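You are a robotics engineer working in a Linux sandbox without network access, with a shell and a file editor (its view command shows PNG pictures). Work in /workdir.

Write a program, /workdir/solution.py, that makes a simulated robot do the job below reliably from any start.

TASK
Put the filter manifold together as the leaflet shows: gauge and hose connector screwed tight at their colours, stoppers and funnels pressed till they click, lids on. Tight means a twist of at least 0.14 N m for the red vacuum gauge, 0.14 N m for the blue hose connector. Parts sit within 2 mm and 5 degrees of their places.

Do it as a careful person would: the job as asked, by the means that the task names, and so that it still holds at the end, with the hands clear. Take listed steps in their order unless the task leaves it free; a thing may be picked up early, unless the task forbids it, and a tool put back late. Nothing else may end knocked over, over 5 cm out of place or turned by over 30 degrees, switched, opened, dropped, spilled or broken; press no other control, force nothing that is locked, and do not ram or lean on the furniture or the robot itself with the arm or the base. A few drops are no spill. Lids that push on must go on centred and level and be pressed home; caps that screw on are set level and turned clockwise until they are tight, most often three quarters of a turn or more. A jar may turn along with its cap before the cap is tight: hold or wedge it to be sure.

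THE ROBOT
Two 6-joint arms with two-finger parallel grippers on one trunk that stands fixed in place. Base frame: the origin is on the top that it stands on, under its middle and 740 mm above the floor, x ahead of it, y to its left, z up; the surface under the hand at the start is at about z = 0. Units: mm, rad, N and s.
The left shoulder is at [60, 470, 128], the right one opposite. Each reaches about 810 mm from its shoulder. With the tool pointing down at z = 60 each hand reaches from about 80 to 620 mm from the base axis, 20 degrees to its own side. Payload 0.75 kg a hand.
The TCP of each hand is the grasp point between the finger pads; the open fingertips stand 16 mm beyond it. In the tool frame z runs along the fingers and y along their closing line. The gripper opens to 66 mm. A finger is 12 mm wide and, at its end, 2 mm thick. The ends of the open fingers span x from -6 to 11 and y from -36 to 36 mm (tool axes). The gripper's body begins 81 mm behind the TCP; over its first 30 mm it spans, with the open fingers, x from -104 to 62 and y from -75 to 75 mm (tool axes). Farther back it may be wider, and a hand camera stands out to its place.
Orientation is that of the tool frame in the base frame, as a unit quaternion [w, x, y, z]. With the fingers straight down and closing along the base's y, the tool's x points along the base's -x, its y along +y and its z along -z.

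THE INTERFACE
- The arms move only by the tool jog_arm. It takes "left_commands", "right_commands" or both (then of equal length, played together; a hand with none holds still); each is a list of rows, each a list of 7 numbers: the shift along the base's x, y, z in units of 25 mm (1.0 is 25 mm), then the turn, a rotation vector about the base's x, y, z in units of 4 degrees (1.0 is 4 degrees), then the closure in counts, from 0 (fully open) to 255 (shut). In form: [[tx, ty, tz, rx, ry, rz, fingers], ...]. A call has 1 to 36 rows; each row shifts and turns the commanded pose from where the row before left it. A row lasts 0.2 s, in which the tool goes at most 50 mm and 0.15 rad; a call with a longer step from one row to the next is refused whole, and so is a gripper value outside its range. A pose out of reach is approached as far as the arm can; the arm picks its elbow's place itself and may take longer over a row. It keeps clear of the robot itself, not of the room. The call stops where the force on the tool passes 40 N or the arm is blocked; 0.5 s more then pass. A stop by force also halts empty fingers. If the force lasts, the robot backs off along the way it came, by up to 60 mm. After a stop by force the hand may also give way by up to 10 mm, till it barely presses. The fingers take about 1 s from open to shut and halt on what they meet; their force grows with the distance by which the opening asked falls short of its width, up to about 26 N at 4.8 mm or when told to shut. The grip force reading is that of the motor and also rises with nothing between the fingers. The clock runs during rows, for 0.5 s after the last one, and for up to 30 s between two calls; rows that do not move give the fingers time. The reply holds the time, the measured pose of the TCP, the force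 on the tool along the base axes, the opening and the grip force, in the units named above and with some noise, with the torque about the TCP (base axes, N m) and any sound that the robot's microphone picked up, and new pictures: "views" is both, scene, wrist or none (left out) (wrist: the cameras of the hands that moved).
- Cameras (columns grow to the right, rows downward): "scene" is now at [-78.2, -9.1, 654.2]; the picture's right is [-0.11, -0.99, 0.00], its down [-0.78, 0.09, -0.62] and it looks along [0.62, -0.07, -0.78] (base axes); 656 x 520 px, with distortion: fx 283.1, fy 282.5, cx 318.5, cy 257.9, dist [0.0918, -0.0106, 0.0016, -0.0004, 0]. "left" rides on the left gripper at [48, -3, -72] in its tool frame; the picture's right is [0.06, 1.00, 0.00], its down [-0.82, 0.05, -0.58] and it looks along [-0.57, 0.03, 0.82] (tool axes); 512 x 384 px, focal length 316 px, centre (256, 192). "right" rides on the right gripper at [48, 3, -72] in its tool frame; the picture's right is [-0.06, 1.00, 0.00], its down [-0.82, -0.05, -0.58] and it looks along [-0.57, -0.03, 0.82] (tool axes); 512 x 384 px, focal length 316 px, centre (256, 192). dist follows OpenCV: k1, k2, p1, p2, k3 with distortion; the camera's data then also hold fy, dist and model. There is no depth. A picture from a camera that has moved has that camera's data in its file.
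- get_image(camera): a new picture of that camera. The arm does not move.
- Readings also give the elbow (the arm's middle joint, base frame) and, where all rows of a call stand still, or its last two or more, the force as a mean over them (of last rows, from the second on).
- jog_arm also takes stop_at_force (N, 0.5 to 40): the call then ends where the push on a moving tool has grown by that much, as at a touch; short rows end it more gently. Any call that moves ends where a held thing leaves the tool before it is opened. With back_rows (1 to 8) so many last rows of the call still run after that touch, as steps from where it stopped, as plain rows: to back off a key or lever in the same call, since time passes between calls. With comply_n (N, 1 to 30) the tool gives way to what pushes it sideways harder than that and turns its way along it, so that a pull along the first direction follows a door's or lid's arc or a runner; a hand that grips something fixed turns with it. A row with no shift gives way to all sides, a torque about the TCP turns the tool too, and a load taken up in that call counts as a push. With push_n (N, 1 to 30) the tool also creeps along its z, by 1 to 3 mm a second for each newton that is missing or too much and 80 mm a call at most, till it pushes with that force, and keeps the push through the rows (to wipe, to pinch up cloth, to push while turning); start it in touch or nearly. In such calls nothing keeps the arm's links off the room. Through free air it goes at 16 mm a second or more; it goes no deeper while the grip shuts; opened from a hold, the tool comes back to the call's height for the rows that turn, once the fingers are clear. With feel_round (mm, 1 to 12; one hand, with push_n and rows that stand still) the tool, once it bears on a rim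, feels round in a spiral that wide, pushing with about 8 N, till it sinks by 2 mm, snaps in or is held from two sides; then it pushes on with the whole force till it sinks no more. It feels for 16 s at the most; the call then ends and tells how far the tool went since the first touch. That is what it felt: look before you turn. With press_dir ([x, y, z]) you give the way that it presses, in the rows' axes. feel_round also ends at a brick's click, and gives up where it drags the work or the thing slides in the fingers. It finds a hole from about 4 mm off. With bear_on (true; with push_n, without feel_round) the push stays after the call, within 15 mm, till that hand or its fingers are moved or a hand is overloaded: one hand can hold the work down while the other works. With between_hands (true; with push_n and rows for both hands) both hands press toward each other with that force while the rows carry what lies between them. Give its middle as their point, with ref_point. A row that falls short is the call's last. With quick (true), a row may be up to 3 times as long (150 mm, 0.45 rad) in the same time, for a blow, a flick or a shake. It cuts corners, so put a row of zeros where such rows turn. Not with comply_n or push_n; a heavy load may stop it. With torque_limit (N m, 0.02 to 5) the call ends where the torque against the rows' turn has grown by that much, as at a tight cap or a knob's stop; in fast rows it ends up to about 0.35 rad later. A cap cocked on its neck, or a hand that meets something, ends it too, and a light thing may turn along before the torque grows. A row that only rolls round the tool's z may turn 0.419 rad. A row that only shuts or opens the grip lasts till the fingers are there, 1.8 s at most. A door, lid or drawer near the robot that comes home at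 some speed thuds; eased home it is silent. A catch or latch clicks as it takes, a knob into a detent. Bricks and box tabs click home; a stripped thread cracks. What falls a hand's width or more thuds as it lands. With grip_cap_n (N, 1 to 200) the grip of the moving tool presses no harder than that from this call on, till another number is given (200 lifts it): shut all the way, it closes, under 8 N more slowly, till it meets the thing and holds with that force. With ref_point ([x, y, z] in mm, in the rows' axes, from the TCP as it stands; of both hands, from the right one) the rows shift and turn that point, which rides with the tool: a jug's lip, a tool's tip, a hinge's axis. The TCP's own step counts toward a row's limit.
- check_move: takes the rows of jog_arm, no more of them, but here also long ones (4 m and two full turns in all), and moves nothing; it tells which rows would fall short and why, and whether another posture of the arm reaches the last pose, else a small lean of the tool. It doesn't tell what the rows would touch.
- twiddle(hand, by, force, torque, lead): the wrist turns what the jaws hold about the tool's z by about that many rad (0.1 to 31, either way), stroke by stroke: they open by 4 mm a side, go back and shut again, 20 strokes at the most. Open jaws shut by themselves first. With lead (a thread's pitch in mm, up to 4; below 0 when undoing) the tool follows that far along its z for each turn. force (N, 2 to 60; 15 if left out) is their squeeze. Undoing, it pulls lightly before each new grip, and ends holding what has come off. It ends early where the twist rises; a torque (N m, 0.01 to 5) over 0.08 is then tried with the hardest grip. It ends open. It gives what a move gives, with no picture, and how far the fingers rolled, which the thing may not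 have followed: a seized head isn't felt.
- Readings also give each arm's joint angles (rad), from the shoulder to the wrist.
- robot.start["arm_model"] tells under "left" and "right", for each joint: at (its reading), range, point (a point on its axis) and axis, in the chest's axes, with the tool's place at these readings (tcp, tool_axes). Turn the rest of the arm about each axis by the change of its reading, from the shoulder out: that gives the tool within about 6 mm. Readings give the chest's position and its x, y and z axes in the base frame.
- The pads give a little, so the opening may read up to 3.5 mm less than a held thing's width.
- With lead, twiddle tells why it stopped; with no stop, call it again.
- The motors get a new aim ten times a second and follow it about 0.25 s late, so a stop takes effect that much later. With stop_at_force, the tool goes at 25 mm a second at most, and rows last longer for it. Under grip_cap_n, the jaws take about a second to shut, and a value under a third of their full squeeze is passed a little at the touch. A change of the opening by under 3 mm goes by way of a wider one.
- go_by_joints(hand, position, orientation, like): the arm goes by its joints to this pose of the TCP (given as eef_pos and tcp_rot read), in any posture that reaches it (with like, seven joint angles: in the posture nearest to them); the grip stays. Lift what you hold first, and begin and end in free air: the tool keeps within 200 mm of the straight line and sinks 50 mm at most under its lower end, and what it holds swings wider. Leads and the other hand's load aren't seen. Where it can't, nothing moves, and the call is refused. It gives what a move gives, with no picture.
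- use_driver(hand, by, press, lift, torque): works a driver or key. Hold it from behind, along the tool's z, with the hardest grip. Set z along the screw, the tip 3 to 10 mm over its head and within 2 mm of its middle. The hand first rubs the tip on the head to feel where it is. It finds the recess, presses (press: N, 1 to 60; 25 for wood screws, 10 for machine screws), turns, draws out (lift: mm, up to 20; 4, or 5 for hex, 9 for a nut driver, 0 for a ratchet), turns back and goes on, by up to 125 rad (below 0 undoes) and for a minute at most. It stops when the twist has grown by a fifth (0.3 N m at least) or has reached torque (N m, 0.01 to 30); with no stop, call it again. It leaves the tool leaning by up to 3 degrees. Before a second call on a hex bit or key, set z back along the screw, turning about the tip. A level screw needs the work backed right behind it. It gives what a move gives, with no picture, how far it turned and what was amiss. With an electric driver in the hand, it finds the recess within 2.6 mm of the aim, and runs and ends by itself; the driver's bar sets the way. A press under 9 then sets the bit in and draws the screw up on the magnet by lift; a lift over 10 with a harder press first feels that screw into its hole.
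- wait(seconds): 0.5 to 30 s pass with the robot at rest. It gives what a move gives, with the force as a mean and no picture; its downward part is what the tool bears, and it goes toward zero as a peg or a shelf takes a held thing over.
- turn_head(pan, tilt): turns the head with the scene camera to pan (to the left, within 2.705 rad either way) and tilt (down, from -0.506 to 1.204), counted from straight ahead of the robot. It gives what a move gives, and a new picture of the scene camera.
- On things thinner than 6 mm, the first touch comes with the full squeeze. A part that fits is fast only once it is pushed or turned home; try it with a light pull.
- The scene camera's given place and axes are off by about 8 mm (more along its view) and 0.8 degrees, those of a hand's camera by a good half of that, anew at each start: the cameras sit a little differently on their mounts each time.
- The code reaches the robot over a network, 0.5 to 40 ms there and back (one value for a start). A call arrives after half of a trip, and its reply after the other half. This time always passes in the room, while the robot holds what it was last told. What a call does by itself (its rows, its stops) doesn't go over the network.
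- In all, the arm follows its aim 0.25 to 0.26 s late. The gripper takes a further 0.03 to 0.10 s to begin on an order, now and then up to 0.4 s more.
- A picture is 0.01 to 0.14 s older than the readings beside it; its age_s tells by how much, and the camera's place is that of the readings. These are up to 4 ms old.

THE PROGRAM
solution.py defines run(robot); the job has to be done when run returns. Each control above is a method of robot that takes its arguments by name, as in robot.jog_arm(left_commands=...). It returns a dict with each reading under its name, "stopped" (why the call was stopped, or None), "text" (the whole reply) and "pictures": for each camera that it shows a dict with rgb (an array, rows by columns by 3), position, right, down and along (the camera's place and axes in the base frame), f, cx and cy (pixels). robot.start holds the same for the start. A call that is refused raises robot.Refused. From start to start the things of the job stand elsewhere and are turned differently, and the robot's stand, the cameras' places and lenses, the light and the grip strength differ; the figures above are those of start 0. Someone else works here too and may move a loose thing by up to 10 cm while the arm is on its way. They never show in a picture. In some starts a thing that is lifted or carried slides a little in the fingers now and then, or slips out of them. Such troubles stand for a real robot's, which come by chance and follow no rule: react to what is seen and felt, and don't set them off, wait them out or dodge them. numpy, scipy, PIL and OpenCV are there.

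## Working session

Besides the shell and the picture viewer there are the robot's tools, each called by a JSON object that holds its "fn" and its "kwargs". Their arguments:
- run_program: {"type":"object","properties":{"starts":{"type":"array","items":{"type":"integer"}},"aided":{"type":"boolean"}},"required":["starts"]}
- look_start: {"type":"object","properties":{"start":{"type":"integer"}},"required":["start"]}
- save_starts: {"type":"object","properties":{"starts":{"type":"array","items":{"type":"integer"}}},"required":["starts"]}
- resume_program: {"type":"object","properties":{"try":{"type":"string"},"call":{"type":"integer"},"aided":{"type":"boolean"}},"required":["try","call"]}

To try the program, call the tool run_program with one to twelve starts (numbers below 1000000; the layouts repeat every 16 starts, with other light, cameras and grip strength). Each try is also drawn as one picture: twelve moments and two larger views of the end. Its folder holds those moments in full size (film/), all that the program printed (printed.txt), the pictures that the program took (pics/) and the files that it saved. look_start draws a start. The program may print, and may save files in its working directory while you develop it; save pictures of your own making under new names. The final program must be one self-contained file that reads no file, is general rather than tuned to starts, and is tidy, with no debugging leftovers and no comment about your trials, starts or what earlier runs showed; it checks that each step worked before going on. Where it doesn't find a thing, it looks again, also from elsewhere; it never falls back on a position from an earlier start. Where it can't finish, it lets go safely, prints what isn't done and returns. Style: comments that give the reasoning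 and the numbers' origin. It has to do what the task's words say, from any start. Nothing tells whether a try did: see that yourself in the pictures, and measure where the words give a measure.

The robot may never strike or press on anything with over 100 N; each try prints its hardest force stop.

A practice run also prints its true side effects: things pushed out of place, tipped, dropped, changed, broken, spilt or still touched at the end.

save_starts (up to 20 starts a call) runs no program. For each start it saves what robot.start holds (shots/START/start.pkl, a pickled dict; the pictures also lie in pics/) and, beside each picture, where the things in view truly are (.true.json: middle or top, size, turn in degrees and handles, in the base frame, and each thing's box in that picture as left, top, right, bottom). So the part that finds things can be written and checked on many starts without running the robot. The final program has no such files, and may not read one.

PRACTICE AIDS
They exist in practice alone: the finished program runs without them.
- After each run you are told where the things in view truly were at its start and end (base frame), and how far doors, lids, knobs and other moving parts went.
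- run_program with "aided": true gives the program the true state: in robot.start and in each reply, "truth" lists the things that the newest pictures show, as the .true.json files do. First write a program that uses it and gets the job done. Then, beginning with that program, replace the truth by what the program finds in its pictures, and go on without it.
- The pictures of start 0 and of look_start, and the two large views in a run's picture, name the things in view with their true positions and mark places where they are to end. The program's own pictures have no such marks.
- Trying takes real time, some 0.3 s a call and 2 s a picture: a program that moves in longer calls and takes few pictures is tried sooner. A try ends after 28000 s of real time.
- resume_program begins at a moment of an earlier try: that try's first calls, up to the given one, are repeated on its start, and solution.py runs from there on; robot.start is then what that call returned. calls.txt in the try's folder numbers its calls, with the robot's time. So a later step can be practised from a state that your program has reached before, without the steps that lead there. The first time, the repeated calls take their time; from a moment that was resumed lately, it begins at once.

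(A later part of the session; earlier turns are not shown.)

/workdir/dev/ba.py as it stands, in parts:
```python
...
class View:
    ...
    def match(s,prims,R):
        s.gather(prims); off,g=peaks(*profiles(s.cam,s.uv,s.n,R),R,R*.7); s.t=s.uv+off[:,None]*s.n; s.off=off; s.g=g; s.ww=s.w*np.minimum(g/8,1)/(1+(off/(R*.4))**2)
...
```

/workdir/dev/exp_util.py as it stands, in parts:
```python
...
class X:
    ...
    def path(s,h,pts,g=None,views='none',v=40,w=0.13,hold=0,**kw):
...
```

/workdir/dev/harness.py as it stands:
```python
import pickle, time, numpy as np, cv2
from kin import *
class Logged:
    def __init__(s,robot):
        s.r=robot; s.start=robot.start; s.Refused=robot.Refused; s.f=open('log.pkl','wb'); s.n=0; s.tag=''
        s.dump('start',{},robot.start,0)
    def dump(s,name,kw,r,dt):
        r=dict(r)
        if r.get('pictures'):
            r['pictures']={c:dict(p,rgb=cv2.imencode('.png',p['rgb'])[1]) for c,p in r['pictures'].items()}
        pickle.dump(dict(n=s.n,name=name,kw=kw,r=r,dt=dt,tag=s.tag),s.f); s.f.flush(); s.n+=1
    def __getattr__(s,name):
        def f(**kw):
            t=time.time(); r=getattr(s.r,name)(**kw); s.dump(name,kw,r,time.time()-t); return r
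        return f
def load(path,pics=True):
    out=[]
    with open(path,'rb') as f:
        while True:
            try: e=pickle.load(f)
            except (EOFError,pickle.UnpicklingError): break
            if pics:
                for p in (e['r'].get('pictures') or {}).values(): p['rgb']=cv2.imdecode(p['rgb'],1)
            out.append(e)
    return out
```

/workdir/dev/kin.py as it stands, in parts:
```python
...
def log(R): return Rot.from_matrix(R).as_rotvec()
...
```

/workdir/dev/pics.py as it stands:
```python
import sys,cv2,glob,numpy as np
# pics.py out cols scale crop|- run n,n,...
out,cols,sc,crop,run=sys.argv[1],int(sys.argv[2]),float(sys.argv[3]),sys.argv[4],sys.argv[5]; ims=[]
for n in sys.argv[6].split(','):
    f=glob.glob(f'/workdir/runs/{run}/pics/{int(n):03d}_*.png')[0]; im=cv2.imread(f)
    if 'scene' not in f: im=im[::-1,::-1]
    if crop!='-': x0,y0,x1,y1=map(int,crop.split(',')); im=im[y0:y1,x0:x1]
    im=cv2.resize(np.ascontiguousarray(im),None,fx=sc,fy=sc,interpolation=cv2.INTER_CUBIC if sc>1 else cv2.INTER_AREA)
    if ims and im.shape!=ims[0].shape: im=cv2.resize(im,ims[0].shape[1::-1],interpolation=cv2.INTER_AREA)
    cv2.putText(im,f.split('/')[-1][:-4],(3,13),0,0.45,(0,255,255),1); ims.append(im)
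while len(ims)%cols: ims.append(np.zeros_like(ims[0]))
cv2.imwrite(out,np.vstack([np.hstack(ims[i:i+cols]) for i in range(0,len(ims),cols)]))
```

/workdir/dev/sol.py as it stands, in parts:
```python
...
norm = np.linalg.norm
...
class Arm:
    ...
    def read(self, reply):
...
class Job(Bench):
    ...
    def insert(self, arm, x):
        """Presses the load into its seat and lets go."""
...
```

View /workdir/tmp/a.png

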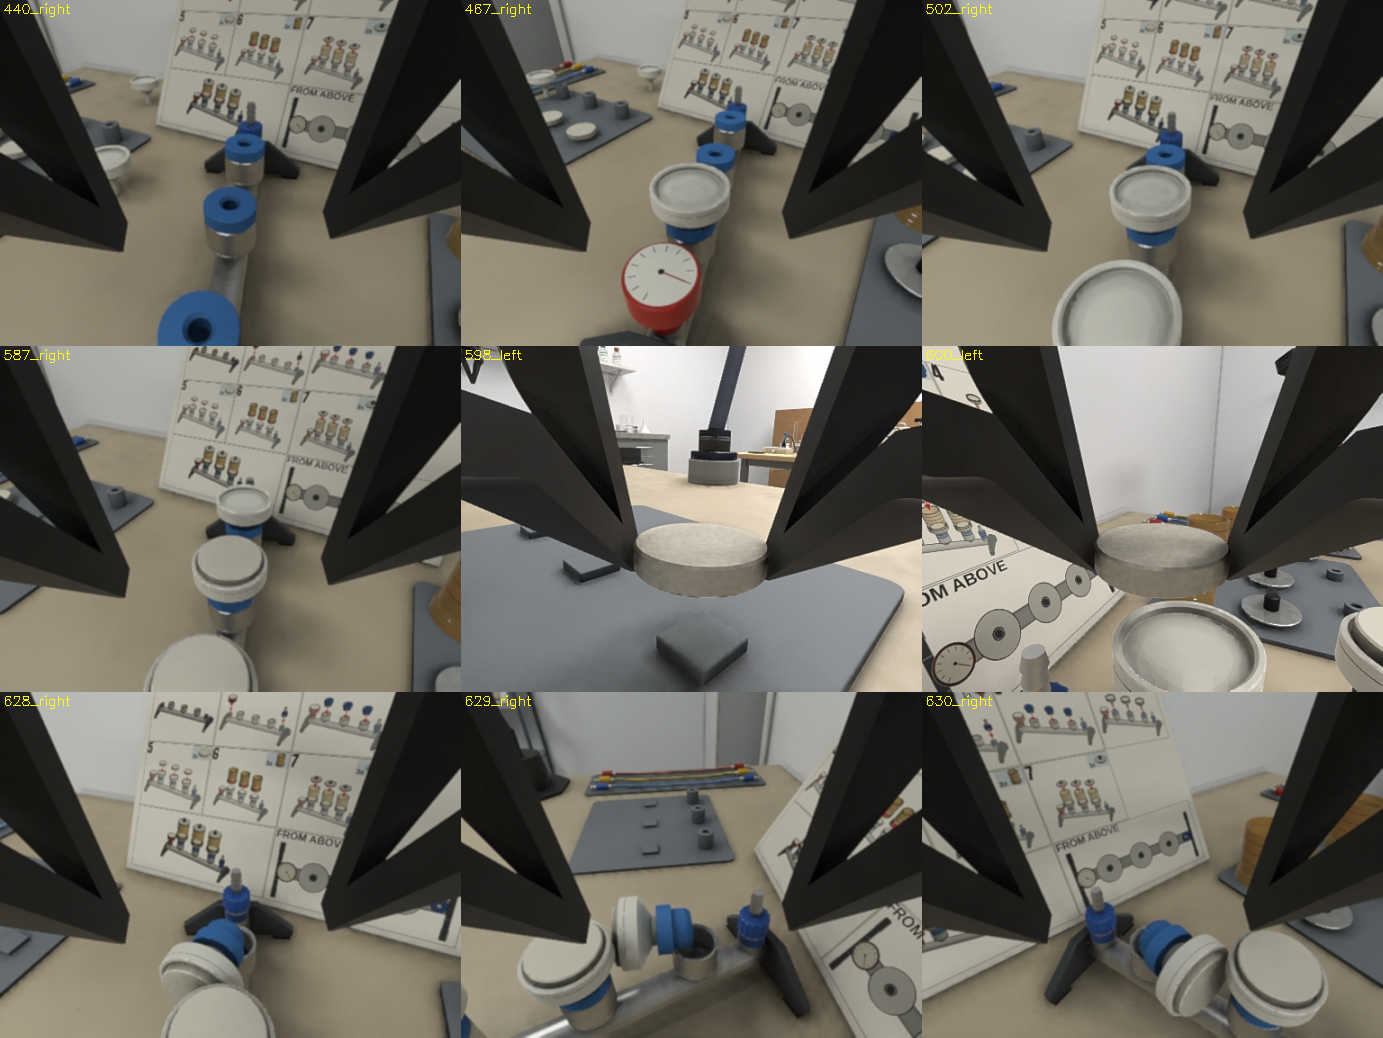

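```bash
cd /workdir && python dev/pics.py tmp/a.png 3 0.9 - 024_start151 541,558,561,609,618,620,640,641,643; awk 'NR>=500 && NR<=610 {printf "%s:%s%s ",$1,$2,($4=="jog_arm"?"":substr($4,1,2))}' runs/024_start151/calls.txt
```

```text
500:1186.0 501:1187.3 502:1188.1 503:1190.0 504:1191.7 505:1195.3 506:1201.5 507:1202.9 508:1204.1 509:1205.1 510:1206.0 511:1207.5 512:1208.2 513:1210.2 514:1214.3 515:1215.8 516:1217.4 517:1218.3 518:1219.2 519:1220.2 520:1221.1 521:1222.0 522:1222.9 523:1223.9 524:1225.2 525:1225.9 526:1227.6 527:1234.4 528:1241.8 529:1250.2 530:1254.9 531:1256.4 532:1257.6 533:1258.5 534:1259.4 535:1261.4 536:1262.2 537:1264.1 538:1268.5 539:1270.1 540:1271.6 541:1272.5 542:1273.4 543:1274.3 544:1275.3 545:1276.2 546:1277.1 547:1278.0 548:1279.0 549:1280.3 550:1281.0 551:1282.8 552:1289.1 553:1295.9 554:1303.3 555:1307.8 556:1309.2 557:1310.5 558:1311.6 559:1312.5 560:1314.0 561:1314.8 562:1316.7 563:1322.3 564:1323.9 565:1325.1 566:1326.0 567:1326.9 568:1327.8 569:1328.8 570:1329.7 571:1330.6 572:1331.6 573:1332.5 574:1333.4 575:1334.3 576:1335.2 577:1336.2 578:1337.3 579:1338.2 580:1339.3 581:1340.7 582:1341.4 583:1343.5 584:1350.1 585:1353.8 586:1358.2 587:1365.4 588:1366.4tu 589:1374.8 590:1379.1 591:1380.8 592:1381.9 593:1382.8 594:1383.6go 595:1386.7 596:1390.3 597:1394.9 598:1401.8 599:1402.8tu 600:1408.7 601:1411.1 602:1415.6 603:1418.6 604:1422.9 605:1425.7 606:1430.1 607:1432.9 608:1439.3 609:1444.5 610:1446.8 
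```

View /workdir/tmp/a.png

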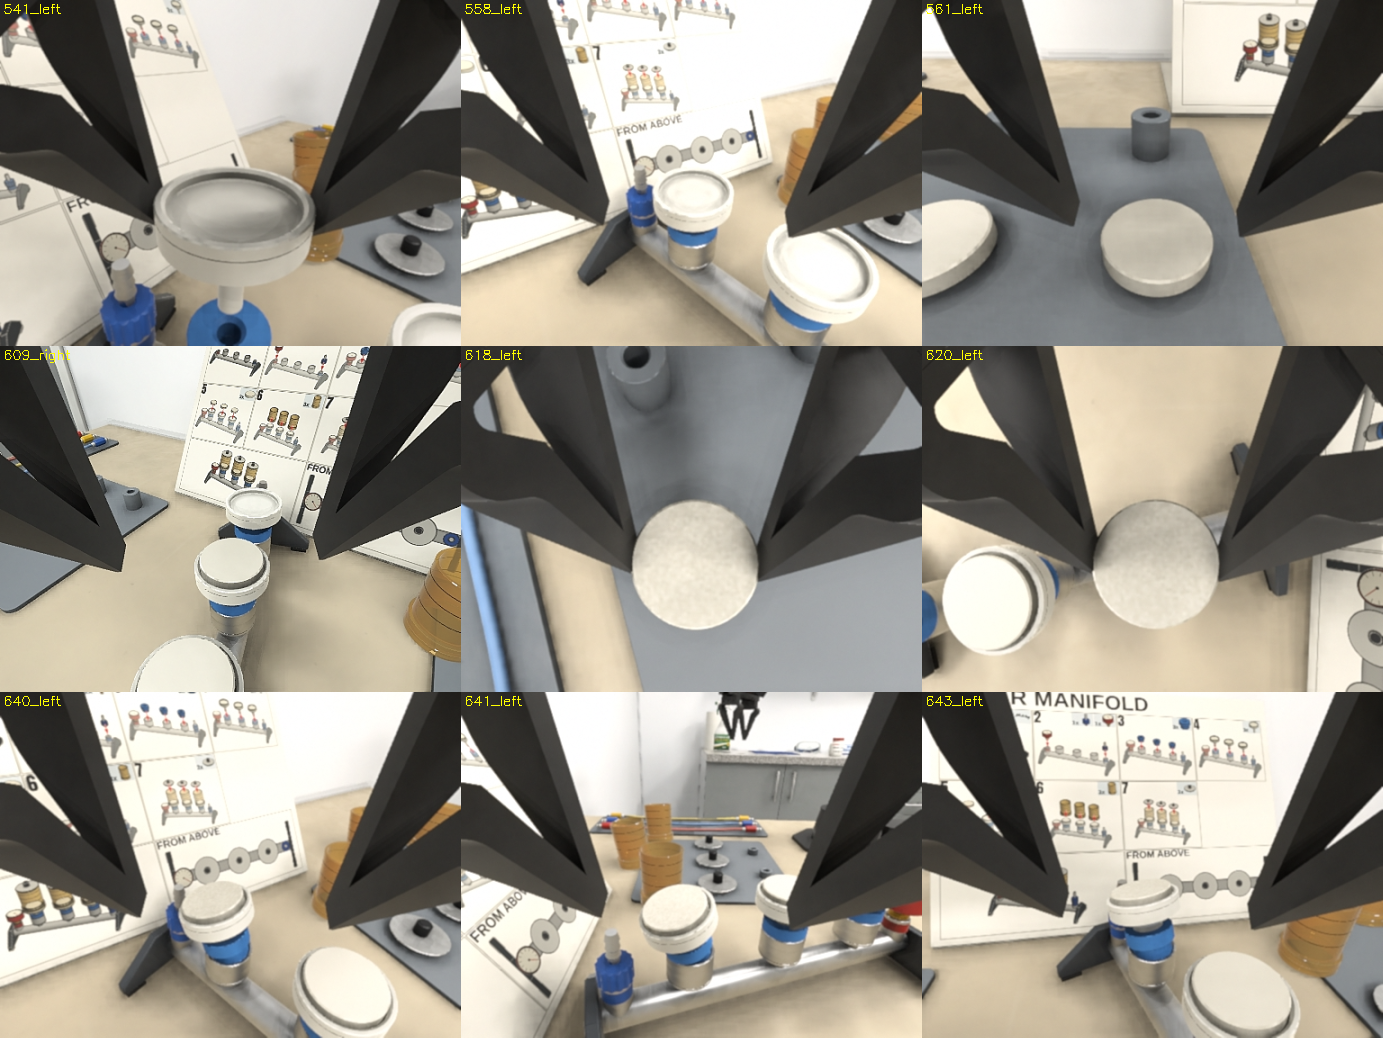

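```bash
cd /workdir && cat dev/src/25_parts.py; cat > dev/t_frit.py <<'E'
import sys,glob,re
for d in sorted(sum([glob.glob('/workdir/runs/%s_*'%i) for i in sys.argv[2:]],[])):
    try: T=open(d+'/notes.txt').read()
    except: continue
    for blk in re.split(r'(?m)^(?=\d+ STEP )',T):
        m=re.match(r'(\d+) STEP (\w+) (\S+)',blk)
        if not m or m[2]!=sys.argv[1]: continue
        low=[l for l in blk.splitlines() if ' lower ' in l]
        v=[[float(x) for x in re.findall(r'-?\d+\.\d*',l.split('lower')[1])] for l in low]
        pk=re.findall(r'pick \w+ (\w+) tilt (\S+)',blk)
        if not v: continue
        fmax=max(x[8] for x in v); 
        rel=re.findall(r'released (.*)',blk)
        if 'pop' in blk or fmax>7 or len(v)>16 or 'TROUBLE' in blk: print(d[-12:],m[1],m[3],pk,'n',len(v),'fmax',fmax,'last',v[-1][:3],rel,'POP' if 'pop' in blk else '','TR' if 'TROUBLE' in blk else '')
E
python dev/t_frit.py frit 019 020 021 022; grep -c "STEP frit" runs/02[0-2]_*/notes.txt | awk -F: '{s+=$2} END{print s}'
```

```text
# ---------------------------------------------------------------- the parts

# The diameter that is gripped, where that is on the axis, and how far the fingertips go past it.
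Grip = namedtuple("Grip", "width height depth")
# top, bottom: the grip for fitting it, and the one for when it lies upside down.
# seat: the height of its bottom over the table when it is home; entry: how much higher it first meets its seat.
# push: the force reading that shows it to be down; latches: how many must have clicked in its stack by then.
# leans: in degrees, how it lies when it has fallen over; bulk: cylinders (radius, from z, to z) that hold it.
# marks: its coloured pieces (tint, from z, to z, the share of their picture that surely shows the tint).
Kind = namedtuple("Kind", "top bottom seat entry push latches leans bulk marks")
KINDS = dict(                                      # in the leaflet's order
    gauge=Kind(Grip(42, 33, 6), Grip(17.4, 14, 3), 52.7, 9.3, 8, 0, (90, 55),
               [(9, 0, 22), (21, 22, 42)], [("red", 23, 42, .03)]),
    connector=Kind(Grip(25.6, 19, 5), Grip(25.6, 15, 4), 51.8, 10.2, 8, 0, (90, 70, 110),
                   [(5, 0, 51), (13, 11, 26)], [("blue", 11, 26, .85), ("amber", 0, 10, .3)]),
    stopper=Kind(Grip(36, 22, 3.5), Grip(29.1, 6, 3.5), 61.7, 13, 9, 1, (75,),
                 [(15, 0, 15), (18, 15, 25)], [("blue", 0, 25, .8)]),
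    base=Kind(Grip(52, 45, 6), Grip(9.8, 12, 6), 60.7, 26.5, 9, 0, (60,),
              [(5, 0, 25), (18, 25, 34), (26, 34, 50.5)], [("white", 0, 51, .1)]),
    frit=Kind(Grip(44, 7.5, 2.5), None, 106.5, 5, 7, 0, (), [(22, 0, 9)], [("white", 0, 9, .3)]),
    funnel=Kind(Grip(57.6, 66, 6), Grip(60, 7, 5), 103.5, 8, 9, 2, (90,), [(30, 0, 78)], [("amber", 0, 78, .25)]),
    lid=Kind(Grip(15.8, 18.5, 5), Grip(60, 7, 4), 174.2, 6.8, 9, 2, (145,),
             [(30, 0, 9.5), (8, 9, 25)], [("dark", 10, 25, .5)]))
SEATS = dict({kind: CUP_X for kind in KINDS}, gauge=(-PORT_X,), connector=(PORT_X,))
THREADED = dict(gauge=31, connector=19)           # where they are gripped for screwing
OVERTURNED = rad(125)                             # fingers that are tilted more against its axis hold its bottom


def grip_of(kind, tilt):
    return KINDS[kind].bottom if abs(tilt) > OVERTURNED else KINDS[kind].top


class Part:
    """A part and its pose: in the base frame if loose, in the tool's if held, in the manifold's if fitted."""

    def __init__(self, kind, T, cov=None):
        self.kind, self.pose, self.cov = kind, T, cov

    def model(self, T=None):
        return [(SHAPES[self.kind], self.pose if T is None else T)]

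    def middle(self):
        return apply(self.pose, KINDS[self.kind].top.height * UP)

    def tilt(self):
        """Of the fingers that hold it, against its axis."""
        return angle(self.pose[:3, 2], -UP)

    def doubt(self, shift, turn):
        return doubt(shift, turn, self.middle() - self.pose[:3, 3])


def lying(kind, place, lean, turn):
    """The pose of a part that rests at a place, with its axis leaning toward the compass direction `turn`."""
    R = rot(0, 0, turn) @ rot(0, lean, 0)
    middle = np.mean(KINDS[kind].marks[0][1:3]) * R[:, 2]          # of its main colour, by which it is found
    return pose(np.r_[(place - middle)[:2], place[2] - (SHAPES[kind].points @ R[2]).min()], R)


/020_start81 488 82.8 [('left', '0'), ('right', '0')] n 15 fmax 12.4 last [-0.8, 0.3, 3.8] ['[] 1']  
/020_start89 445 0.0 [('left', '0'), ('right', '0')] n 14 fmax 14.1 last [0.3, -0.8, 4.1] ['[] 1']  
/020_start89 487 82.8 [('left', '0'), ('right', '0')] n 15 fmax 10.5 last [0.4, -0.5, 4.0] ['[] 1']  
/020_start91 450 0.0 [('left', '20')] n 17 fmax 3.3 last [-0.4, 0.4, 3.9] ['[] 1']  
/020_start92 434 82.8 [('left', '40')] n 18 fmax 9.0 last [-1.1, -0.1, 3.6] ["['pop'] 1"] POP 
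/020_start94 405 82.8 [('left', '30')] n 7 fmax 7.7 last [0.7, -1.1, 3.3] ['[] 1']  
021_start100 388 -82.8 [('left', '30')] n 18 fmax 2.7 last [-0.5, -0.9, 4.0] ['[] 1']  
021_start105 433 0.0 [('left', '0'), ('right', '0')] n 19 fmax 14.3 last [0.0, 0.4, 3.3] ['[] 1']  
021_start105 481 82.8 [('left', '0'), ('right', '0')] n 16 fmax 10.5 last [0.5, 0.2, 3.1] ['[] 1']  
021_start106 474 82.8 [('left', '40')] n 22 fmax 4.1 last [0.4, 0.2, 4.3] ['[] 1']  
021_start106 538 -82.8 [('left', '10')] n 7 fmax 7.8 last [-0.8, -0.7, 2.9] ['[] 1']  
/021_start98 568 0.0 [('left', '10')] n 7 fmax 7.5 last [1.2, -0.2, 3.1] ['[] 1']  
022_start113 507 -82.8 [('left', '30')] n 8 fmax 8.7 last [0.7, 0.2, 2.8] ['[] 1']  
022_start113 531 82.8 [('left', '0'), ('right', '0')] n 15 fmax 11.6 last [-1.1, -0.1, 4.2] ['[] 1']  
022_start113 575 0.0 [('left', '40')] n 8 fmax 10.0 last [4.3, 1.4, 3.9] ['[] 1']  
022_start114 693 0.0 [('left', '10')] n 8 fmax 8.9 last [-0.7, -0.3, 2.0] ['[] 1']  
022_start115 462 82.8 [('left', '40')] n 20 fmax 9.2 last [4.6, 0.4, 5.4] ["['pop', 'snap'] 1"] POP 
022_start118 530 82.8 [('left', '20')] n 11 fmax 2.9 last [-1.1, 5.0, 2.8] ["['pop', 'snap'] 1"] POP 
022_start121 428 0.0 [('left', '0'), ('right', '0')] n 15 fmax 12.5 last [-0.7, -0.1, 4.1] ['[] 1']  
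022_start121 472 82.8 [('left', '0'), ('right', '0'), ('right', '0')] n 14 fmax 9.1 last [-0.1, -0.3, 4.0] ['[] 1']  TR
108
```

```bash
cd /workdir && for r in 022_start115:462 022_start118:530 020_start92:434 021_start106:474; do echo == $r; awk -v n=${r#*:} '$1==n && $2=="STEP"{p=1;print;next} p&&$2=="STEP"{exit} p' runs/${r%:*}/notes.txt | grep -v "TRY\|travel\|plan\|  part\|closed in" | cut -c1-150; done
```

```text
== 022_start115:462
462 STEP frit 82.8 clock 1150.0
462 pick frit left tilt 40
469   gripped 42.1
470   load ['0.60', '0.60'] mid [4.5 0.3 9.5] slid [-0.1  0.3 -3.4] axis [-36.8  -0.7 -43.9] w 42.1
471   load ['0.68', '0.68'] mid [4.7 0.2 9.1] slid [ 0.2 -0.1 -0.3] axis [-36.8  -0.3 -43.9] w 42.1
471   manifold q 0.63 n 160 [-0.4  0.7 -0.2 -0.1  0.1  0.1] [330.9 -73. ]
472   load ['0.76', '0.76'] mid [4.7 0.2 9.8] slid [0.  0.  0.7] axis [-36.8  -0.3 -43.9] w 42.1
472   manifold q 0.54 n 166 [ 0.5 -0.1 -0.3 -0.2 -0.2 -0. ] [330.7 -72.9]
472     lower [-0.8  1.1 25.9  0.1  0.6 -0. ] [  7.3 -17.7   1.6] []
473     lower [ 0.5  0.4 25.2 -0.1 -0.3 -0.3] [  5.9 -15.6   2.4] []
474     lower [ 1.4  0.5 19.2 -0.2 -0.3 -0.3] [  5.8 -14.4   2. ] []
475     lower [-0.2  0.2 11.6 -0.4  0.1 -1. ] [  4.8 -14.2   0.9] []
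476     lower [ 0.6  0.5  8.6 -0.3 -0.4 -1. ] [ 3.2 -9.2 -0.3] []
477     lower [ 1.2  0.4  7.8 -0.5 -0.4 -0.9] [  4.6 -13.8   1.2] []
478     lower [ 0.6  0.2  6.4 -0.6 -0.2 -1.5] [  5.6 -13.8   0.7] []
479     lower [ 0.5  0.2  5.7 -0.6 -0.2 -1.5] [  5.2 -14.    1.3] []
480     lower [ 0.5 -0.1  5.3 -0.9 -0.8 -1. ] [  6.6 -15.    3. ] []
481     lower [ 0.5  0.1  5.2 -1.  -0.8 -2.2] [  4.7 -13.6   1.7] []
482     lower [ 2.9  1.3  5.8  0.1 -0.  -0.2] [-5.  15.  -1.1] []
483     lower [1.8 0.7 6.  0.1 0.1 0.4] [-4.5 13.3 -1.2] []
484     lower [ 0.8 -0.   6.1  0.1 -0.   0.6] [-2.  10.1  1.1] []
485     lower [-3.9 -2.8  5.3 -0.1  0.2  0.5] [ 0.1 -1.1  4.3] []
486     lower [-3.7 -2.7  4.9 -0.3  0.3  0.8] [-4.5  4.   3.5] []
487     lower [-3.1 -2.2  4.6 -0.2  0.5  0.8] [-2.5 -2.7  5.7] []
488     lower [3.4 4.  5.  1.1 0.  0.9] [-6.  11.1 -0.8] ['pop']
489     lower [ 5.4  2.3  5.   0.5 -0.3  1.3] [1.6 1.  3. ] ['pop']
490     lower [ 4.7  1.2  5.3  0.3 -0.3  1.3] [ 4.1 -5.2  7.4] ['pop', 'snap']
491     lower [ 4.6  0.4  5.4  0.  -0.3  1.2] [ 6.6 -7.3  9.2] ['pop', 'snap']
494   released ['pop', 'snap'] 1
496   manifold q 0.67 n 478 [ 0.9  0.1  0.2  0.1 -0.2 -0. ] [330.5 -73.2]
496 inspect frit 82.8 ['0.78', '0.79'] colour 1.00 [array([ 0.3, -0.3, -0.3]), array([ 0.3, -0.4, -0.2])] ['0.9', '1.0']
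496 check 1 0
== 022_start118:530
530 STEP frit 82.8 clock 1255.0
530 pick frit left tilt 20
538   gripped 42.2
539   load ['0.83', '0.59'] mid [ 5.3  0.1 12.9] slid [0.7 0.1 0. ] axis [-19.9  -0.1 -53.7] w 42.2
540   load ['0.78', '0.78'] mid [ 5.3  0.1 13. ] slid [-0.  -0.   0.1] axis [-20.   -0.2 -53.7] w 42.2
540   manifold q 0.70 n 333 [-0.1  0.9 -0.   0.1  0.1 -0. ] [329.7 -87.3]
541   load ['0.74', '0.73'] mid [ 5.3  0.1 12.9] slid [ 0.   0.  -0.1] axis [-20.1  -0.1 -53.7] w 42.2
541   manifold q 0.68 n 357 [ 0.3  0.2  0.4 -0.  -0.1  0. ] [329.8 -87.2]
541     lower [ 2.5 -0.4 21.6  0.3  0.2 -0. ] [  4.7 -13.4   2.2] []
542     lower [ 0.8  0.4 17.3 -0.3 -0.1 -0.2] [  5.5 -14.7   1.5] []
543     lower [-0.4 -0.5 15.  -0.4 -0.3 -0.1] [  5.1 -14.1   1.5] []
544     lower [ 1.2  0.3 12.2 -0.3 -0.2 -0. ] [  4.7 -14.1   2.9] []
545     lower [-0.4 -0.3 12.1 -0.6  0.1 -0.3] [  4.7 -12.5   1.8] []
546     lower [ 0.2 -0.4 11.3 -0.5 -0.4  0. ] [  4.3 -12.2   2.5] []
547     lower [ 1.8  1.3  6.7 -0.3 -0.5  0.2] [  3.6 -12.4   1.6] []
548     lower [ 1.   0.7  6.6 -0.6  0.  -0.2] [  4.2 -10.1   1.2] []
549     lower [ 0.8  0.6  6.8 -0.5 -0.6 -0.2] [  3.8 -12.    0.8] []
550     lower [ 2.4  0.2  6.7 -0.9 -0.2 -0.2] [  3.6 -10.4   2.3] []
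551     lower [-1.1  5.   2.8  0.5  0.1 -0.3] [ 0.2 -1.4 -1.4] ['pop']
554   released ['pop', 'snap'] 1
556   manifold q 0.68 n 629 [-0.4  0.4 -0.7  0.1  0.1  0. ] [330.4 -87.6]
556 inspect frit 82.8 ['0.83', '0.83'] colour 1.00 [array([ 0.3, -0.1,  0.1]), array([ 0.2, -0.2,  0. ])] ['0.7', '0.9']
556 check 1 0
== 020_start92:434
434 STEP frit 82.8 clock 1093.9
434 pick frit left tilt 40
441   gripped 42.4
442   load ['0.77', '0.50'] mid [ 4.9 -0.  10.9] slid [ 0.3 -0.  -2. ] axis [-37.1  -0.  -43.7] w 42.4
444   load ['0.80', '0.80'] mid [ 5.  -0.  10.8] slid [ 0.1  0.  -0.1] axis [-37.1  -0.  -43.6] w 42.4
444   manifold q 0.61 n 107 [-0.6  1.   0.3  0.2  0.1  0.1] [315.8 -79.3]
445   load ['0.84', '0.84'] mid [ 5.  -0.  10.8] slid [0. 0. 0.] axis [-37.1  -0.  -43.6] w 42.4
445   manifold q 0.57 n 108 [ 0.7  0.5  0.1 -0.  -0.3 -0.1] [315.4 -78.8]
445     lower [-0.3  1.6 22.3  0.3  0.3  0.4] [ 1.  -2.   3.3] []
446     lower [-0.  -0.3 15.1  0.3  0.2 -0. ] [-0.7  1.9  1.8] []
447     lower [-0.8 -0.8 10.6  0.4  0.1 -0.5] [ 1.8 -3.4  3. ] []
448     lower [-1.5 -0.2  6.8  0.6  0.2 -0.8] [ 1.7 -5.6  2.6] []
449     lower [-0.2  0.4  5.6  0.3  0.6 -0.4] [ 1.9 -4.6  3.1] []
450     lower [ 2.5  0.9  5.2  0.5 -0.4 -0.4] [-1.2  2.6  1.2] []
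451     lower [ 1.6 -0.1  4.2  0.1  0.1 -0.2] [0.5 2.6 1.9] []
452     lower [ 1.4  0.2  4.2  0.3 -0.1 -0.6] [ 2.7 -3.8  4.2] []
453     lower [ 2.2 -0.3  3.9  0.2 -0.5 -0.5] [ 2.4 -3.9  4.7] []
454     lower [ 0.8  1.1  3.9  0.7 -0.1 -0.5] [-1.7  6.7  1. ] []
455     lower [-2.5 -2.   5.4 -0.1  0.7 -0.1] [ 1.1 -1.9  2.7] []
456     lower [-2.8 -1.8  4.6  0.   0.4 -1. ] [-1.4  1.1  2.1] []
457     lower [-1.2 -0.2  4.2  0.6  0.1 -0.5] [-3.6  5.3  0.5] []
458     lower [-0.5 -1.   4.5  0.2  0.2 -0.5] [ 0.9 -6.   4.4] []
459     lower [-0.6 -1.4  4.1 -0.1  0.5 -0.5] [  3.8 -10.8   8.1] []
460     lower [-1.  -0.9  3.6 -0.2  0.5 -0.5] [  4.1 -13.3   8.9] []
461     lower [-1.1 -0.3  3.6 -0.   0.4 -0.4] [ 0.1 -5.   6.5] []
462     lower [-1.1 -0.1  3.6 -0.   0.4 -0.4] [  2.6 -11.    9. ] []
465   released ['pop'] 1
467   manifold q 0.55 n 465 [-0.8 -0.4 -0.2 -0.1  0.2 -0. ] [317.2 -78.3]
467 inspect frit 82.8 ['0.77', '0.76'] colour 1.00 [array([-0. ,  0.7,  1.1]), array([-0.3,  1.1,  0.8])] ['0.7', '1.1']
467 check 0 0
== 021_start106:474
474 STEP frit 82.8 clock 1208.3
474 pick frit left tilt 40
481   gripped 42.3
482   load ['0.56', '0.59'] mid [ 3.1  0.  11.3] slid [-1.5  0.  -1.6] axis [-36.8  -0.6 -43.9] w 42.2
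483   load ['0.68', '0.64'] mid [ 3.2 -0.2 11.1] slid [ 0.1 -0.2 -0.2] axis [-36.8  -0.  -43.9] w 42.3
483   manifold q 0.63 n 186 [-0.7  0.8  0.4  0.2 -0.1  0.4] [326.1 -81.4]
484   load ['0.76', '0.76'] mid [ 3.2 -0.1 11.2] slid [-0.1  0.   0.1] axis [-36.8  -0.  -44. ] w 42.3
484   manifold q 0.62 n 249 [-0.2  1.4  0.7  0.1 -0.1  0.2] [325.9 -80.8]
484     lower [-0.5 -1.1 31.9 -0.4  0.1  0.2] [  7.8 -18.6   2.2] []
485     lower [ 0.9  0.3 24.9 -0.1 -0.1  0.1] [  7.1 -18.8   2.1] []
486     lower [ 0.4  0.3 19.9 -0.  -0.2 -0.4] [  6.7 -17.5   1.7] []
487     lower [-1.3 -0.1 15.8 -0.2 -0.1 -0.8] [  5.3 -15.4   2.1] []
488     lower [-0.  -0.  10.6 -0.5  0.1 -1.3] [  6.1 -17.5   1.7] []
489     lower [ 0.2 -0.2  9.  -0.5 -0.1 -1.3] [  6.3 -16.    1.3] []
490     lower [-0.1  0.   6.5 -0.5 -0.1 -1.4] [  6.8 -16.6   1.6] []
491     lower [-1.4 -0.3  5.1 -0.6  0.1 -1.9] [  5.2 -15.2   1.6] []
492     lower [-0.1 -0.4  5.2 -0.9 -0.1 -1.6] [  4.2 -11.9   1.5] []
493     lower [ 0.  -0.3  5.3 -0.8 -0.1 -2.1] [ 1.5 -5.3 -2.4] []
494     lower [-1.  -0.4  5.1 -0.9 -0.1 -2. ] [  6.4 -15.3   2.2] []
495     lower [-1.1 -0.7  5.  -1.  -0.  -2. ] [  5.7 -14.5   2. ] []
496     lower [-2.2  1.9  5.2 -0.5 -0.3 -2.5] [  3.1 -10.3   1.1] []
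497     lower [-0.2  0.1  5.7  0.1 -0.2 -0. ] [-5.7 15.4 -2.6] []
498     lower [ 0.1 -1.7  5.3 -0.1 -0.2  0. ] [-6.2 15.5 -1.3] []
499     lower [-0.7  0.6  5.2  0.4  0.5  1.6] [-4.6 12.1 -1.4] []
500     lower [-0.4  0.7  5.3  0.6  0.   1.7] [-3.7 10.5  0.6] []
501     lower [ 0.1 -1.9  4.6 -0.2  0.1  1.5] [-4.   9.   1.6] []
502     lower [-0.7  0.8  5.2  0.7  0.3  2.2] [-3.7 12.8  0.2] []
503     lower [-0.7  0.8  5.   0.8  0.1  2.3] [-2.4  7.1  3.5] []
504     lower [ 0.4 -0.7  4.7  0.2 -0.   2.7] [-1.   3.3  4.1] []
505     lower [0.4 0.2 4.3 0.4 0.3 2.8] [-3.   8.7  3.5] []
508   released [] 1
510   manifold q 0.68 n 460 [ 0.1 -0.1  0.1 -0.   0.  -0. ] [326.9 -80.4]
510 inspect frit 82.8 ['0.80', '0.80'] colour 1.00 [array([ 0.5, -0.1, -0.3]), array([ 0.8, -0.7,  0.3])] ['0.6', '0.5']
510 check 1 0
```

```bash
cd /workdir && for k in stopper base funnel lid; do echo == $k; python dev/t_frit.py $k 020 021 022 | grep POP; done; cat > dev/t_jump.py <<'E'
import sys,glob,re,numpy as np
E=dict(gauge=9.3,connector=10.2,stopper=13,base=26.5,frit=5,funnel=8,lid=6.8)
S={}
for d in sorted(sum([glob.glob('/workdir/runs/%s_*'%i) for i in sys.argv[1:]],[])):
    try: T=open(d+'/notes.txt').read()
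    except: continue
    for blk in re.split(r'(?m)^(?=\d+ STEP )',T):
        m=re.match(r'(\d+) STEP (\w+) (\S+)',blk)
        if not m: continue
        for seg in re.split(r'(?m)^\d+ TRY',blk):
            if 'manifold' not in seg and 'released' not in seg: continue
            low=[l for l in seg.splitlines() if ' lower ' in l]
            v=np.array([[float(x) for x in re.findall(r'-?\d+\.\d*',l.split('lower')[1])][:9] for l in low])
            if len(v)<2: continue
            e=E[m[2]]; near=v[1:,2]<e+1.5; lat=np.linalg.norm(v[1:,:2],axis=1)
            S.setdefault(m[2],[]).append((lat[near].max(initial=0),near.sum(),d[-12:],m[1],'pop' in seg,v[-1,2]))
for k,L in S.items():
    a=np.array([l[0] for l in L]); n=np.array([l[1] for l in L])
    print(k,len(L),'max lateral when low: pct',np.percentile(a,[50,80,90,95,100]).round(1),'steps low',np.percentile(n,[50,90,100]),'end h',np.percentile([l[5] for l in L],[0,10,50,90,100]).round(1))
    print('   ',[(round(l[0],1).item(),l[2][-8:],l[3],'POP' if l[4] else '') for l in sorted(L,reverse=True)[:6]])
E
python dev/t_jump.py 020 021 022
```

```text
== stopper
022_start122 223 82.8 [('right', '20'), ('right', '0')] n 14 fmax 12.5 last [-0.0, -0.0, 0.1] ["['pop'] 1", '[] 1'] POP 
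== base
== funnel
/020_start86 697 -82.8 [('right', '-20')] n 54 fmax 13.3 last [0.8, -0.7, 0.6] ['[] 2'] POP TR
022_start115 538 -82.8 [('right', '20')] n 19 fmax 5.4 last [0.5, 0.6, 1.2] ['[] 2'] POP 
== lid
gauge 37 max lateral when low: pct [0.9 1.4 1.7 1.9 2.1] steps low [ 4.  6. 10.] end h [4.4 4.6 5.1 5.8 6.4]
    [(2.1, 'start120', '21', ''), (2.1, '_start98', '21', ''), (1.8, '_start96', '21', ''), (1.7, '_start88', '21', ''), (1.7, 'start121', '20', ''), (1.7, 'start118', '21', '')]
connector 46 max lateral when low: pct [1.1 1.6 1.7 1.9 3.2] steps low [ 5.  8. 13.] end h [-1.3  3.9  4.6  9.3 10.2]
    [(3.2, 'start114', '141', ''), (2.2, '_start87', '137', ''), (1.9, '_start98', '155', ''), (1.8, '_start83', '137', ''), (1.7, 'start119', '141', ''), (1.7, '_start94', '150', '')]
stopper 109 max lateral when low: pct [1.4 2.  2.5 2.8 3.8] steps low [ 8. 11. 14.] end h [-2.7 -0.3  0.2  0.7  4.9]
    [(3.8, '_start96', '241', ''), (3.5, 'start102', '363', ''), (3.2, 'start103', '343', ''), (3.1, 'start103', '280', ''), (3.0, 'start103', '311', ''), (2.9, 'start105', '227', '')]
base 109 max lateral when low: pct [1.3 2.2 2.8 3.2 6.6] steps low [11. 16. 22.] end h [ 3.4  5.1  6.9  7.9 23.4]
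    [(6.6, 'start100', '354', ''), (4.2, 'start102', '502', ''), (3.9, 'start100', '316', ''), (3.8, 'start114', '619', ''), (3.4, '_start88', '301', ''), (3.3, '_start87', '357', '')]
frit 108 max lateral when low: pct [1.5 2.5 3.4 4.6 6. ] steps low [ 3.   6.3 15. ] end h [0.7 2.3 3.3 4.1 5.4]
    [(6.0, 'start100', '388', ''), (5.9, 'start115', '462', 'POP'), (5.2, 'start113', '575', ''), (5.1, 'start118', '530', 'POP'), (4.9, 'start113', '507', ''), (4.7, 'start100', '422', '')]
funnel 114 max lateral when low: pct [1.3 2.  2.5 3.3 5.8] steps low [ 6.  10.7 32. ] end h [-1.7 -0.6 -0.1  1.1  9.1]
    [(5.8, 'start102', '845', ''), (4.9, '_start83', '535', ''), (3.9, 'start102', '924', ''), (3.7, '_start92', '516', ''), (3.6, 'start109', '499', ''), (3.3, 'start102', '845', '')]
lid 110 max lateral when low: pct [1.4 1.9 2.6 3.2 4.9] steps low [ 8. 12. 30.] end h [-1.5 -0.6  0.3  1.   1.7]
    [(4.9, '_start96', '550', ''), (4.7, 'start122', '622', ''), (4.4, '_start83', '664', ''), (4.4, '_start96', '610', ''), (3.7, 'start105', '631', ''), (3.4, 'start122', '568', '')]
```

```bash
cd /workdir && cat > dev/t_jump2.py <<'E'
import sys,glob,re,numpy as np,pickle
sys.path.insert(0,'/workdir/dev')
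from harness import load
out=[]
for d in sorted(sum([glob.glob('/workdir/runs/%s_*'%i) for i in sys.argv[1:]],[])):
    L={e['n']:e for e in load(d+'/log.pkl',pics=False)}
    for e in L.values(): e['r'].pop('pictures',None)
    T=open(d+'/notes.txt').read()
    for blk in re.split(r'(?m)^(?=\d+ STEP )',T):
        m=re.match(r'(\d+) STEP (\w+) (\S+)',blk)
        if not m: continue
        for seg in re.split(r'(?m)^\d+ TRY',blk):
            low=[l for l in seg.splitlines() if ' lower ' in l]
            if len(low)<3: continue
            ns=[int(l.split()[0]) for l in low]
            v=np.array([[float(x) for x in re.findall(r'-?\d+\.\d*',l.split('lower')[1])][:9] for l in low])
            side='left' if 'left_commands' in L[ns[1]]['kw'] else 'right'
            Q=np.array([np.delete(L[n]['r'][side+'_joint angles'],2) for n in [ns[0]-1]+ns])
            out.append(dict(run=d[-12:],kind=m[2],x=float(m[3]),ns=ns,v=v,Q=Q,side=side,pop='pop' in seg,rows=[np.array(L[n]['kw'].get(side+'_commands',[[0]*7]))[:,:6].sum(0) for n in ns]))
pickle.dump(out,open('/workdir/tmp/jump.pkl','wb'))
E
python dev/t_jump2.py 020 021 022; cat > tmp/t3.py <<'E'
import pickle,numpy as np
np.set_printoptions(precision=1,suppress=True,linewidth=200)
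O=pickle.load(open('/workdir/tmp/jump.pkl','rb')); R=[]
for o in O:
    Q=o['Q']; D=np.diff(Q,axis=0); head=np.sign(D[0])
    for i in range(1,len(o['ns'])):
        d=D[i]; rev=(np.sign(d)*head<0)&(abs(d)>9e-4); head=np.where(abs(d)>9e-4,np.sign(d),head)
        if o['v'][i-1,8]<6.5 and o['v'][i,8]<6.5: R.append((np.linalg.norm(o['v'][i,:2]),*rev,o['v'][i-1,2]-o['v'][i,2],np.linalg.norm(o['v'][i,6:8]-o['v'][i-1,6:8]),i))
R=np.array(R,float); print(len(R))
def st(name,m): print(name,m.sum(),np.percentile(R[m,0],[50,80,95,99,100]))
st('none',R[:,1:7].sum(1)==0)
for j in range(6): st('rev%d only'%j,(R[:,1+j]>0)&(R[:,[2,3]].sum(1)==(j in(1,2))))
st('sh+el',(R[:,2]>0)&(R[:,3]>0))
for a,b in((0,2),(2,5),(5,10),(10,50)): st('force change %d'%a,(R[:,8]>=a)&(R[:,8]<b))
for a,b in((-9,0.3),(0.3,1.5),(1.5,3.5),(3.5,6),(6,50)): st('drop %.1f'%a,(R[:,7]>=a)&(R[:,7]<b))
for o in O:
    if (o['run'],o['ns'][0]//10) in (('022_start118',54),('021_start100',39),('022_start113',58),('021_start100',36)):
        print(o['run'],o['kind'])
        for i in range(len(o['ns'])): print(o['ns'][i],o['v'][i],np.diff(o['Q'],axis=0)[i]*1e3)
E
python tmp/t3.py
```

```text
7062
none 1345 [0.6 1.  1.5 2.4 9.7]
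rev0 only 3186 [0.8 1.5 2.8 4.4 9.5]
rev1 only 46 [0.8 1.4 2.  3.6 3.9]
rev2 only 151 [1.  2.2 4.3 6.  6.6]
rev3 only 3422 [0.8 1.5 2.6 4.2 9.5]
rev4 only 662 [1.1 1.9 3.4 4.9 6.6]
rev5 only 3341 [0.8 1.4 2.6 4.1 9.5]
sh+el 105 [0.8 1.6 2.6 3.  3.2]
force change 0 3735 [0.7 1.3 2.2 3.4 6.8]
force change 2 2055 [0.7 1.3 2.4 4.1 9.7]
force change 5 869 [0.8 1.5 2.8 4.  5.7]
force change 10 403 [0.9 1.8 3.  4.9 5.9]
drop -9.0 1100 [0.8 1.6 3.  4.6 6.6]
drop 0.3 1535 [0.7 1.3 2.3 3.9 9.5]
drop 1.5 2484 [0.7 1.2 2.1 3.4 7.4]
drop 3.5 1265 [0.8 1.3 2.4 3.9 9.7]
drop 6.0 677 [0.9 1.4 2.4 3.5 5.4]
021_start100 base
366 [-0.9  1.5 43.6  0.2 -0.  -0.1  2.8 -4.8  2.7] [  7.   2.  60. -17. -57.  12.]
367 [-0.2 -0.6 43.5 -0.4 -0.3 -0.2  0.9 -0.7  3.3] [  0.   0.   3.   1. -14.   3.]
368 [-0.7 -1.1 37.5 -0.3  0.1 -0.2  0.9  0.6  1.7] [  0.   7.   7.   0. -13.   2.]
369 [ 0.6  0.9 32.3  0.1  0.   0.5 -1.6  3.3  1.2] [  0.   2.  11. -14.  -5.  16.]
370 [-3.  -1.6 30.2 -0.1  0.3 -0.6  1.4 -2.3  2.6] [  2.   1.   3.  23.  -5. -27.]
371 [ 5.3  4.  26.8 -0.1  0.4  0.3  0.9 -3.1  3. ] [-16.   0.  11.  -2. -12.   4.]
372 [ 3.8  3.1 26.4  0.4 -0.2  0.5 -6.1 10.9 -1.2] [  9.   4.  -4. -22.   5.  17.]
373 [-1.5 -1.1 26.3 -0.2  0.3 -0.2  1.8 -0.4  1.7] [  5.   0.   0.  21.  -5. -12.]
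374 [-2.5  0.3 24.9  0.4  0.4 -0.3 -2.3  2.3  0.6] [ 2.  0.  2. -9.  7.  5.]
375 [-0.2  0.9 21.1 -0.2  0.7  0.3 -1.1 -3.3  1.6] [ -5.   0.  16.   7. -23.   6.]
376 [ 0.2  0.4 20.8  0.  -0.1  0.2 -0.3 -2.6  4.1] [  3.   2.   0. -14.  -3.   3.]
377 [ 0.3  0.1 18.7 -0.3  0.4 -0.1 -0.6 -2.8  4.1] [ -5.  -2.   8.  17. -11. -14.]
378 [ 0.3 -0.  17.4 -0.3  0.   0.3  0.4 -1.2  3.6] [  4.   2.   4. -14.  -5.  14.]
379 [ 0.1 -0.2 14.3 -0.1 -0.  -0.2  0.5 -0.4  1.8] [ 0.  5.  2.  2. -4. -7.]
380 [-0.7  0.1 11.1  0.1  0.3 -0.1 -1.9  5.2  0.7] [0. 2. 1. 4. 0. 0.]
381 [-0.4 -0.3 10.4 -0.1  0.2 -0.1  0.1 -0.2  4.6] [ 0.  1.  2. -2. -7.  0.]
382 [ 0.8 -0.5  9.1  0.2 -0.3 -0.1 -0.5  1.1  5.3] [  3.   2.   2. -14.  -3.   9.]
383 [ 0.3 -0.   6.7 -0.3  0.5  0.5 -0.9 -3.1  3.6] [-5.  2.  5. 14. -5.  3.]
022_start113 frit
587 [-2.4  1.6 19.8  0.6  0.2 -0.3  1.  -2.4  3.4] [  0.  11.  49.   0. -54.   2.]
588 [ 8.9  3.9 14.   0.1 -0.1  0.7 -1.1 -2.3  3.2] [-15.   3.  14.  -5. -30.   3.]
589 [-0.7 -0.8  9.  -0.   0.2  0.2 -2.6  6.5  0.3] [ 15.   7.   7.   0. -12.  11.]
590 [ 8.9  3.4  7.6  0.3  0.   0.5 -1.1  4.   1.5] [-15.   0.   2.   3.  -2. -13.]
591 [ 0.  -0.4  5.7  0.3 -0.2  0.1  0.9 -2.3  3.6] [ 17.   4.   0. -14.  -1.  13.]
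592 [ 4.9  1.6  4.6  0.3  0.2  0.5  1.5 -4.4  4.7] [-10.   0.   5.   7.  -4.  -2.]
593 [  4.8   1.4   4.2   0.3  -0.2   0.5   4.6 -10.1   8.4] [ 1.  0.  0. -1. -2. -2.]
594 [  4.3   1.4   3.9   0.5  -0.5   0.3   7.3 -11.9  10. ] [  2.   0.   3. -11.  -1.   4.]
022_start118 frit
541 [  2.5  -0.4  21.6   0.3   0.2  -0.    4.7 -13.4   2.2] [ -7.  -3.  68.   4. -67. -16.]
542 [  0.8   0.4  17.3  -0.3  -0.1  -0.2   5.5 -14.7   1.5] [  3. -14.  41.  -6. -36.   2.]
543 [ -0.4  -0.5  15.   -0.4  -0.3  -0.1   5.1 -14.1   1.5] [  4.   0.  10.   0. -13.   4.]
544 [  1.2   0.3  12.2  -0.3  -0.2  -0.    4.7 -14.1   2.9] [ -4.  -2.  10.   0. -10.  -2.]
545 [ -0.4  -0.3  12.1  -0.6   0.1  -0.3   4.7 -12.5   1.8] [ 0.  0.  2.  9. -2. -5.]
546 [  0.2  -0.4  11.3  -0.5  -0.4   0.    4.3 -12.2   2.5] [  4.   0.   4. -16.  -5.  14.]
547 [  1.8   1.3   6.7  -0.3  -0.5   0.2   3.6 -12.4   1.6] [ -4.   0.  15.   0. -12.  -2.]
548 [  1.    0.7   6.6  -0.6   0.   -0.2   4.2 -10.1   1.2] [ -1.  -2.   2.  13.  -4. -11.]
549 [  0.8   0.6   6.8  -0.5  -0.6  -0.2   3.8 -12.    0.8] [  3.   0.   0. -11.   0.   4.]
550 [  2.4   0.2   6.7  -0.9  -0.2  -0.2   3.6 -10.4   2.3] [-5.  0.  2. 11. -7. -7.]
551 [-1.1  5.   2.8  0.5  0.1 -0.3  0.2 -1.4 -1.4] [ 3. -1. 10. -6. 16.  3.]
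```

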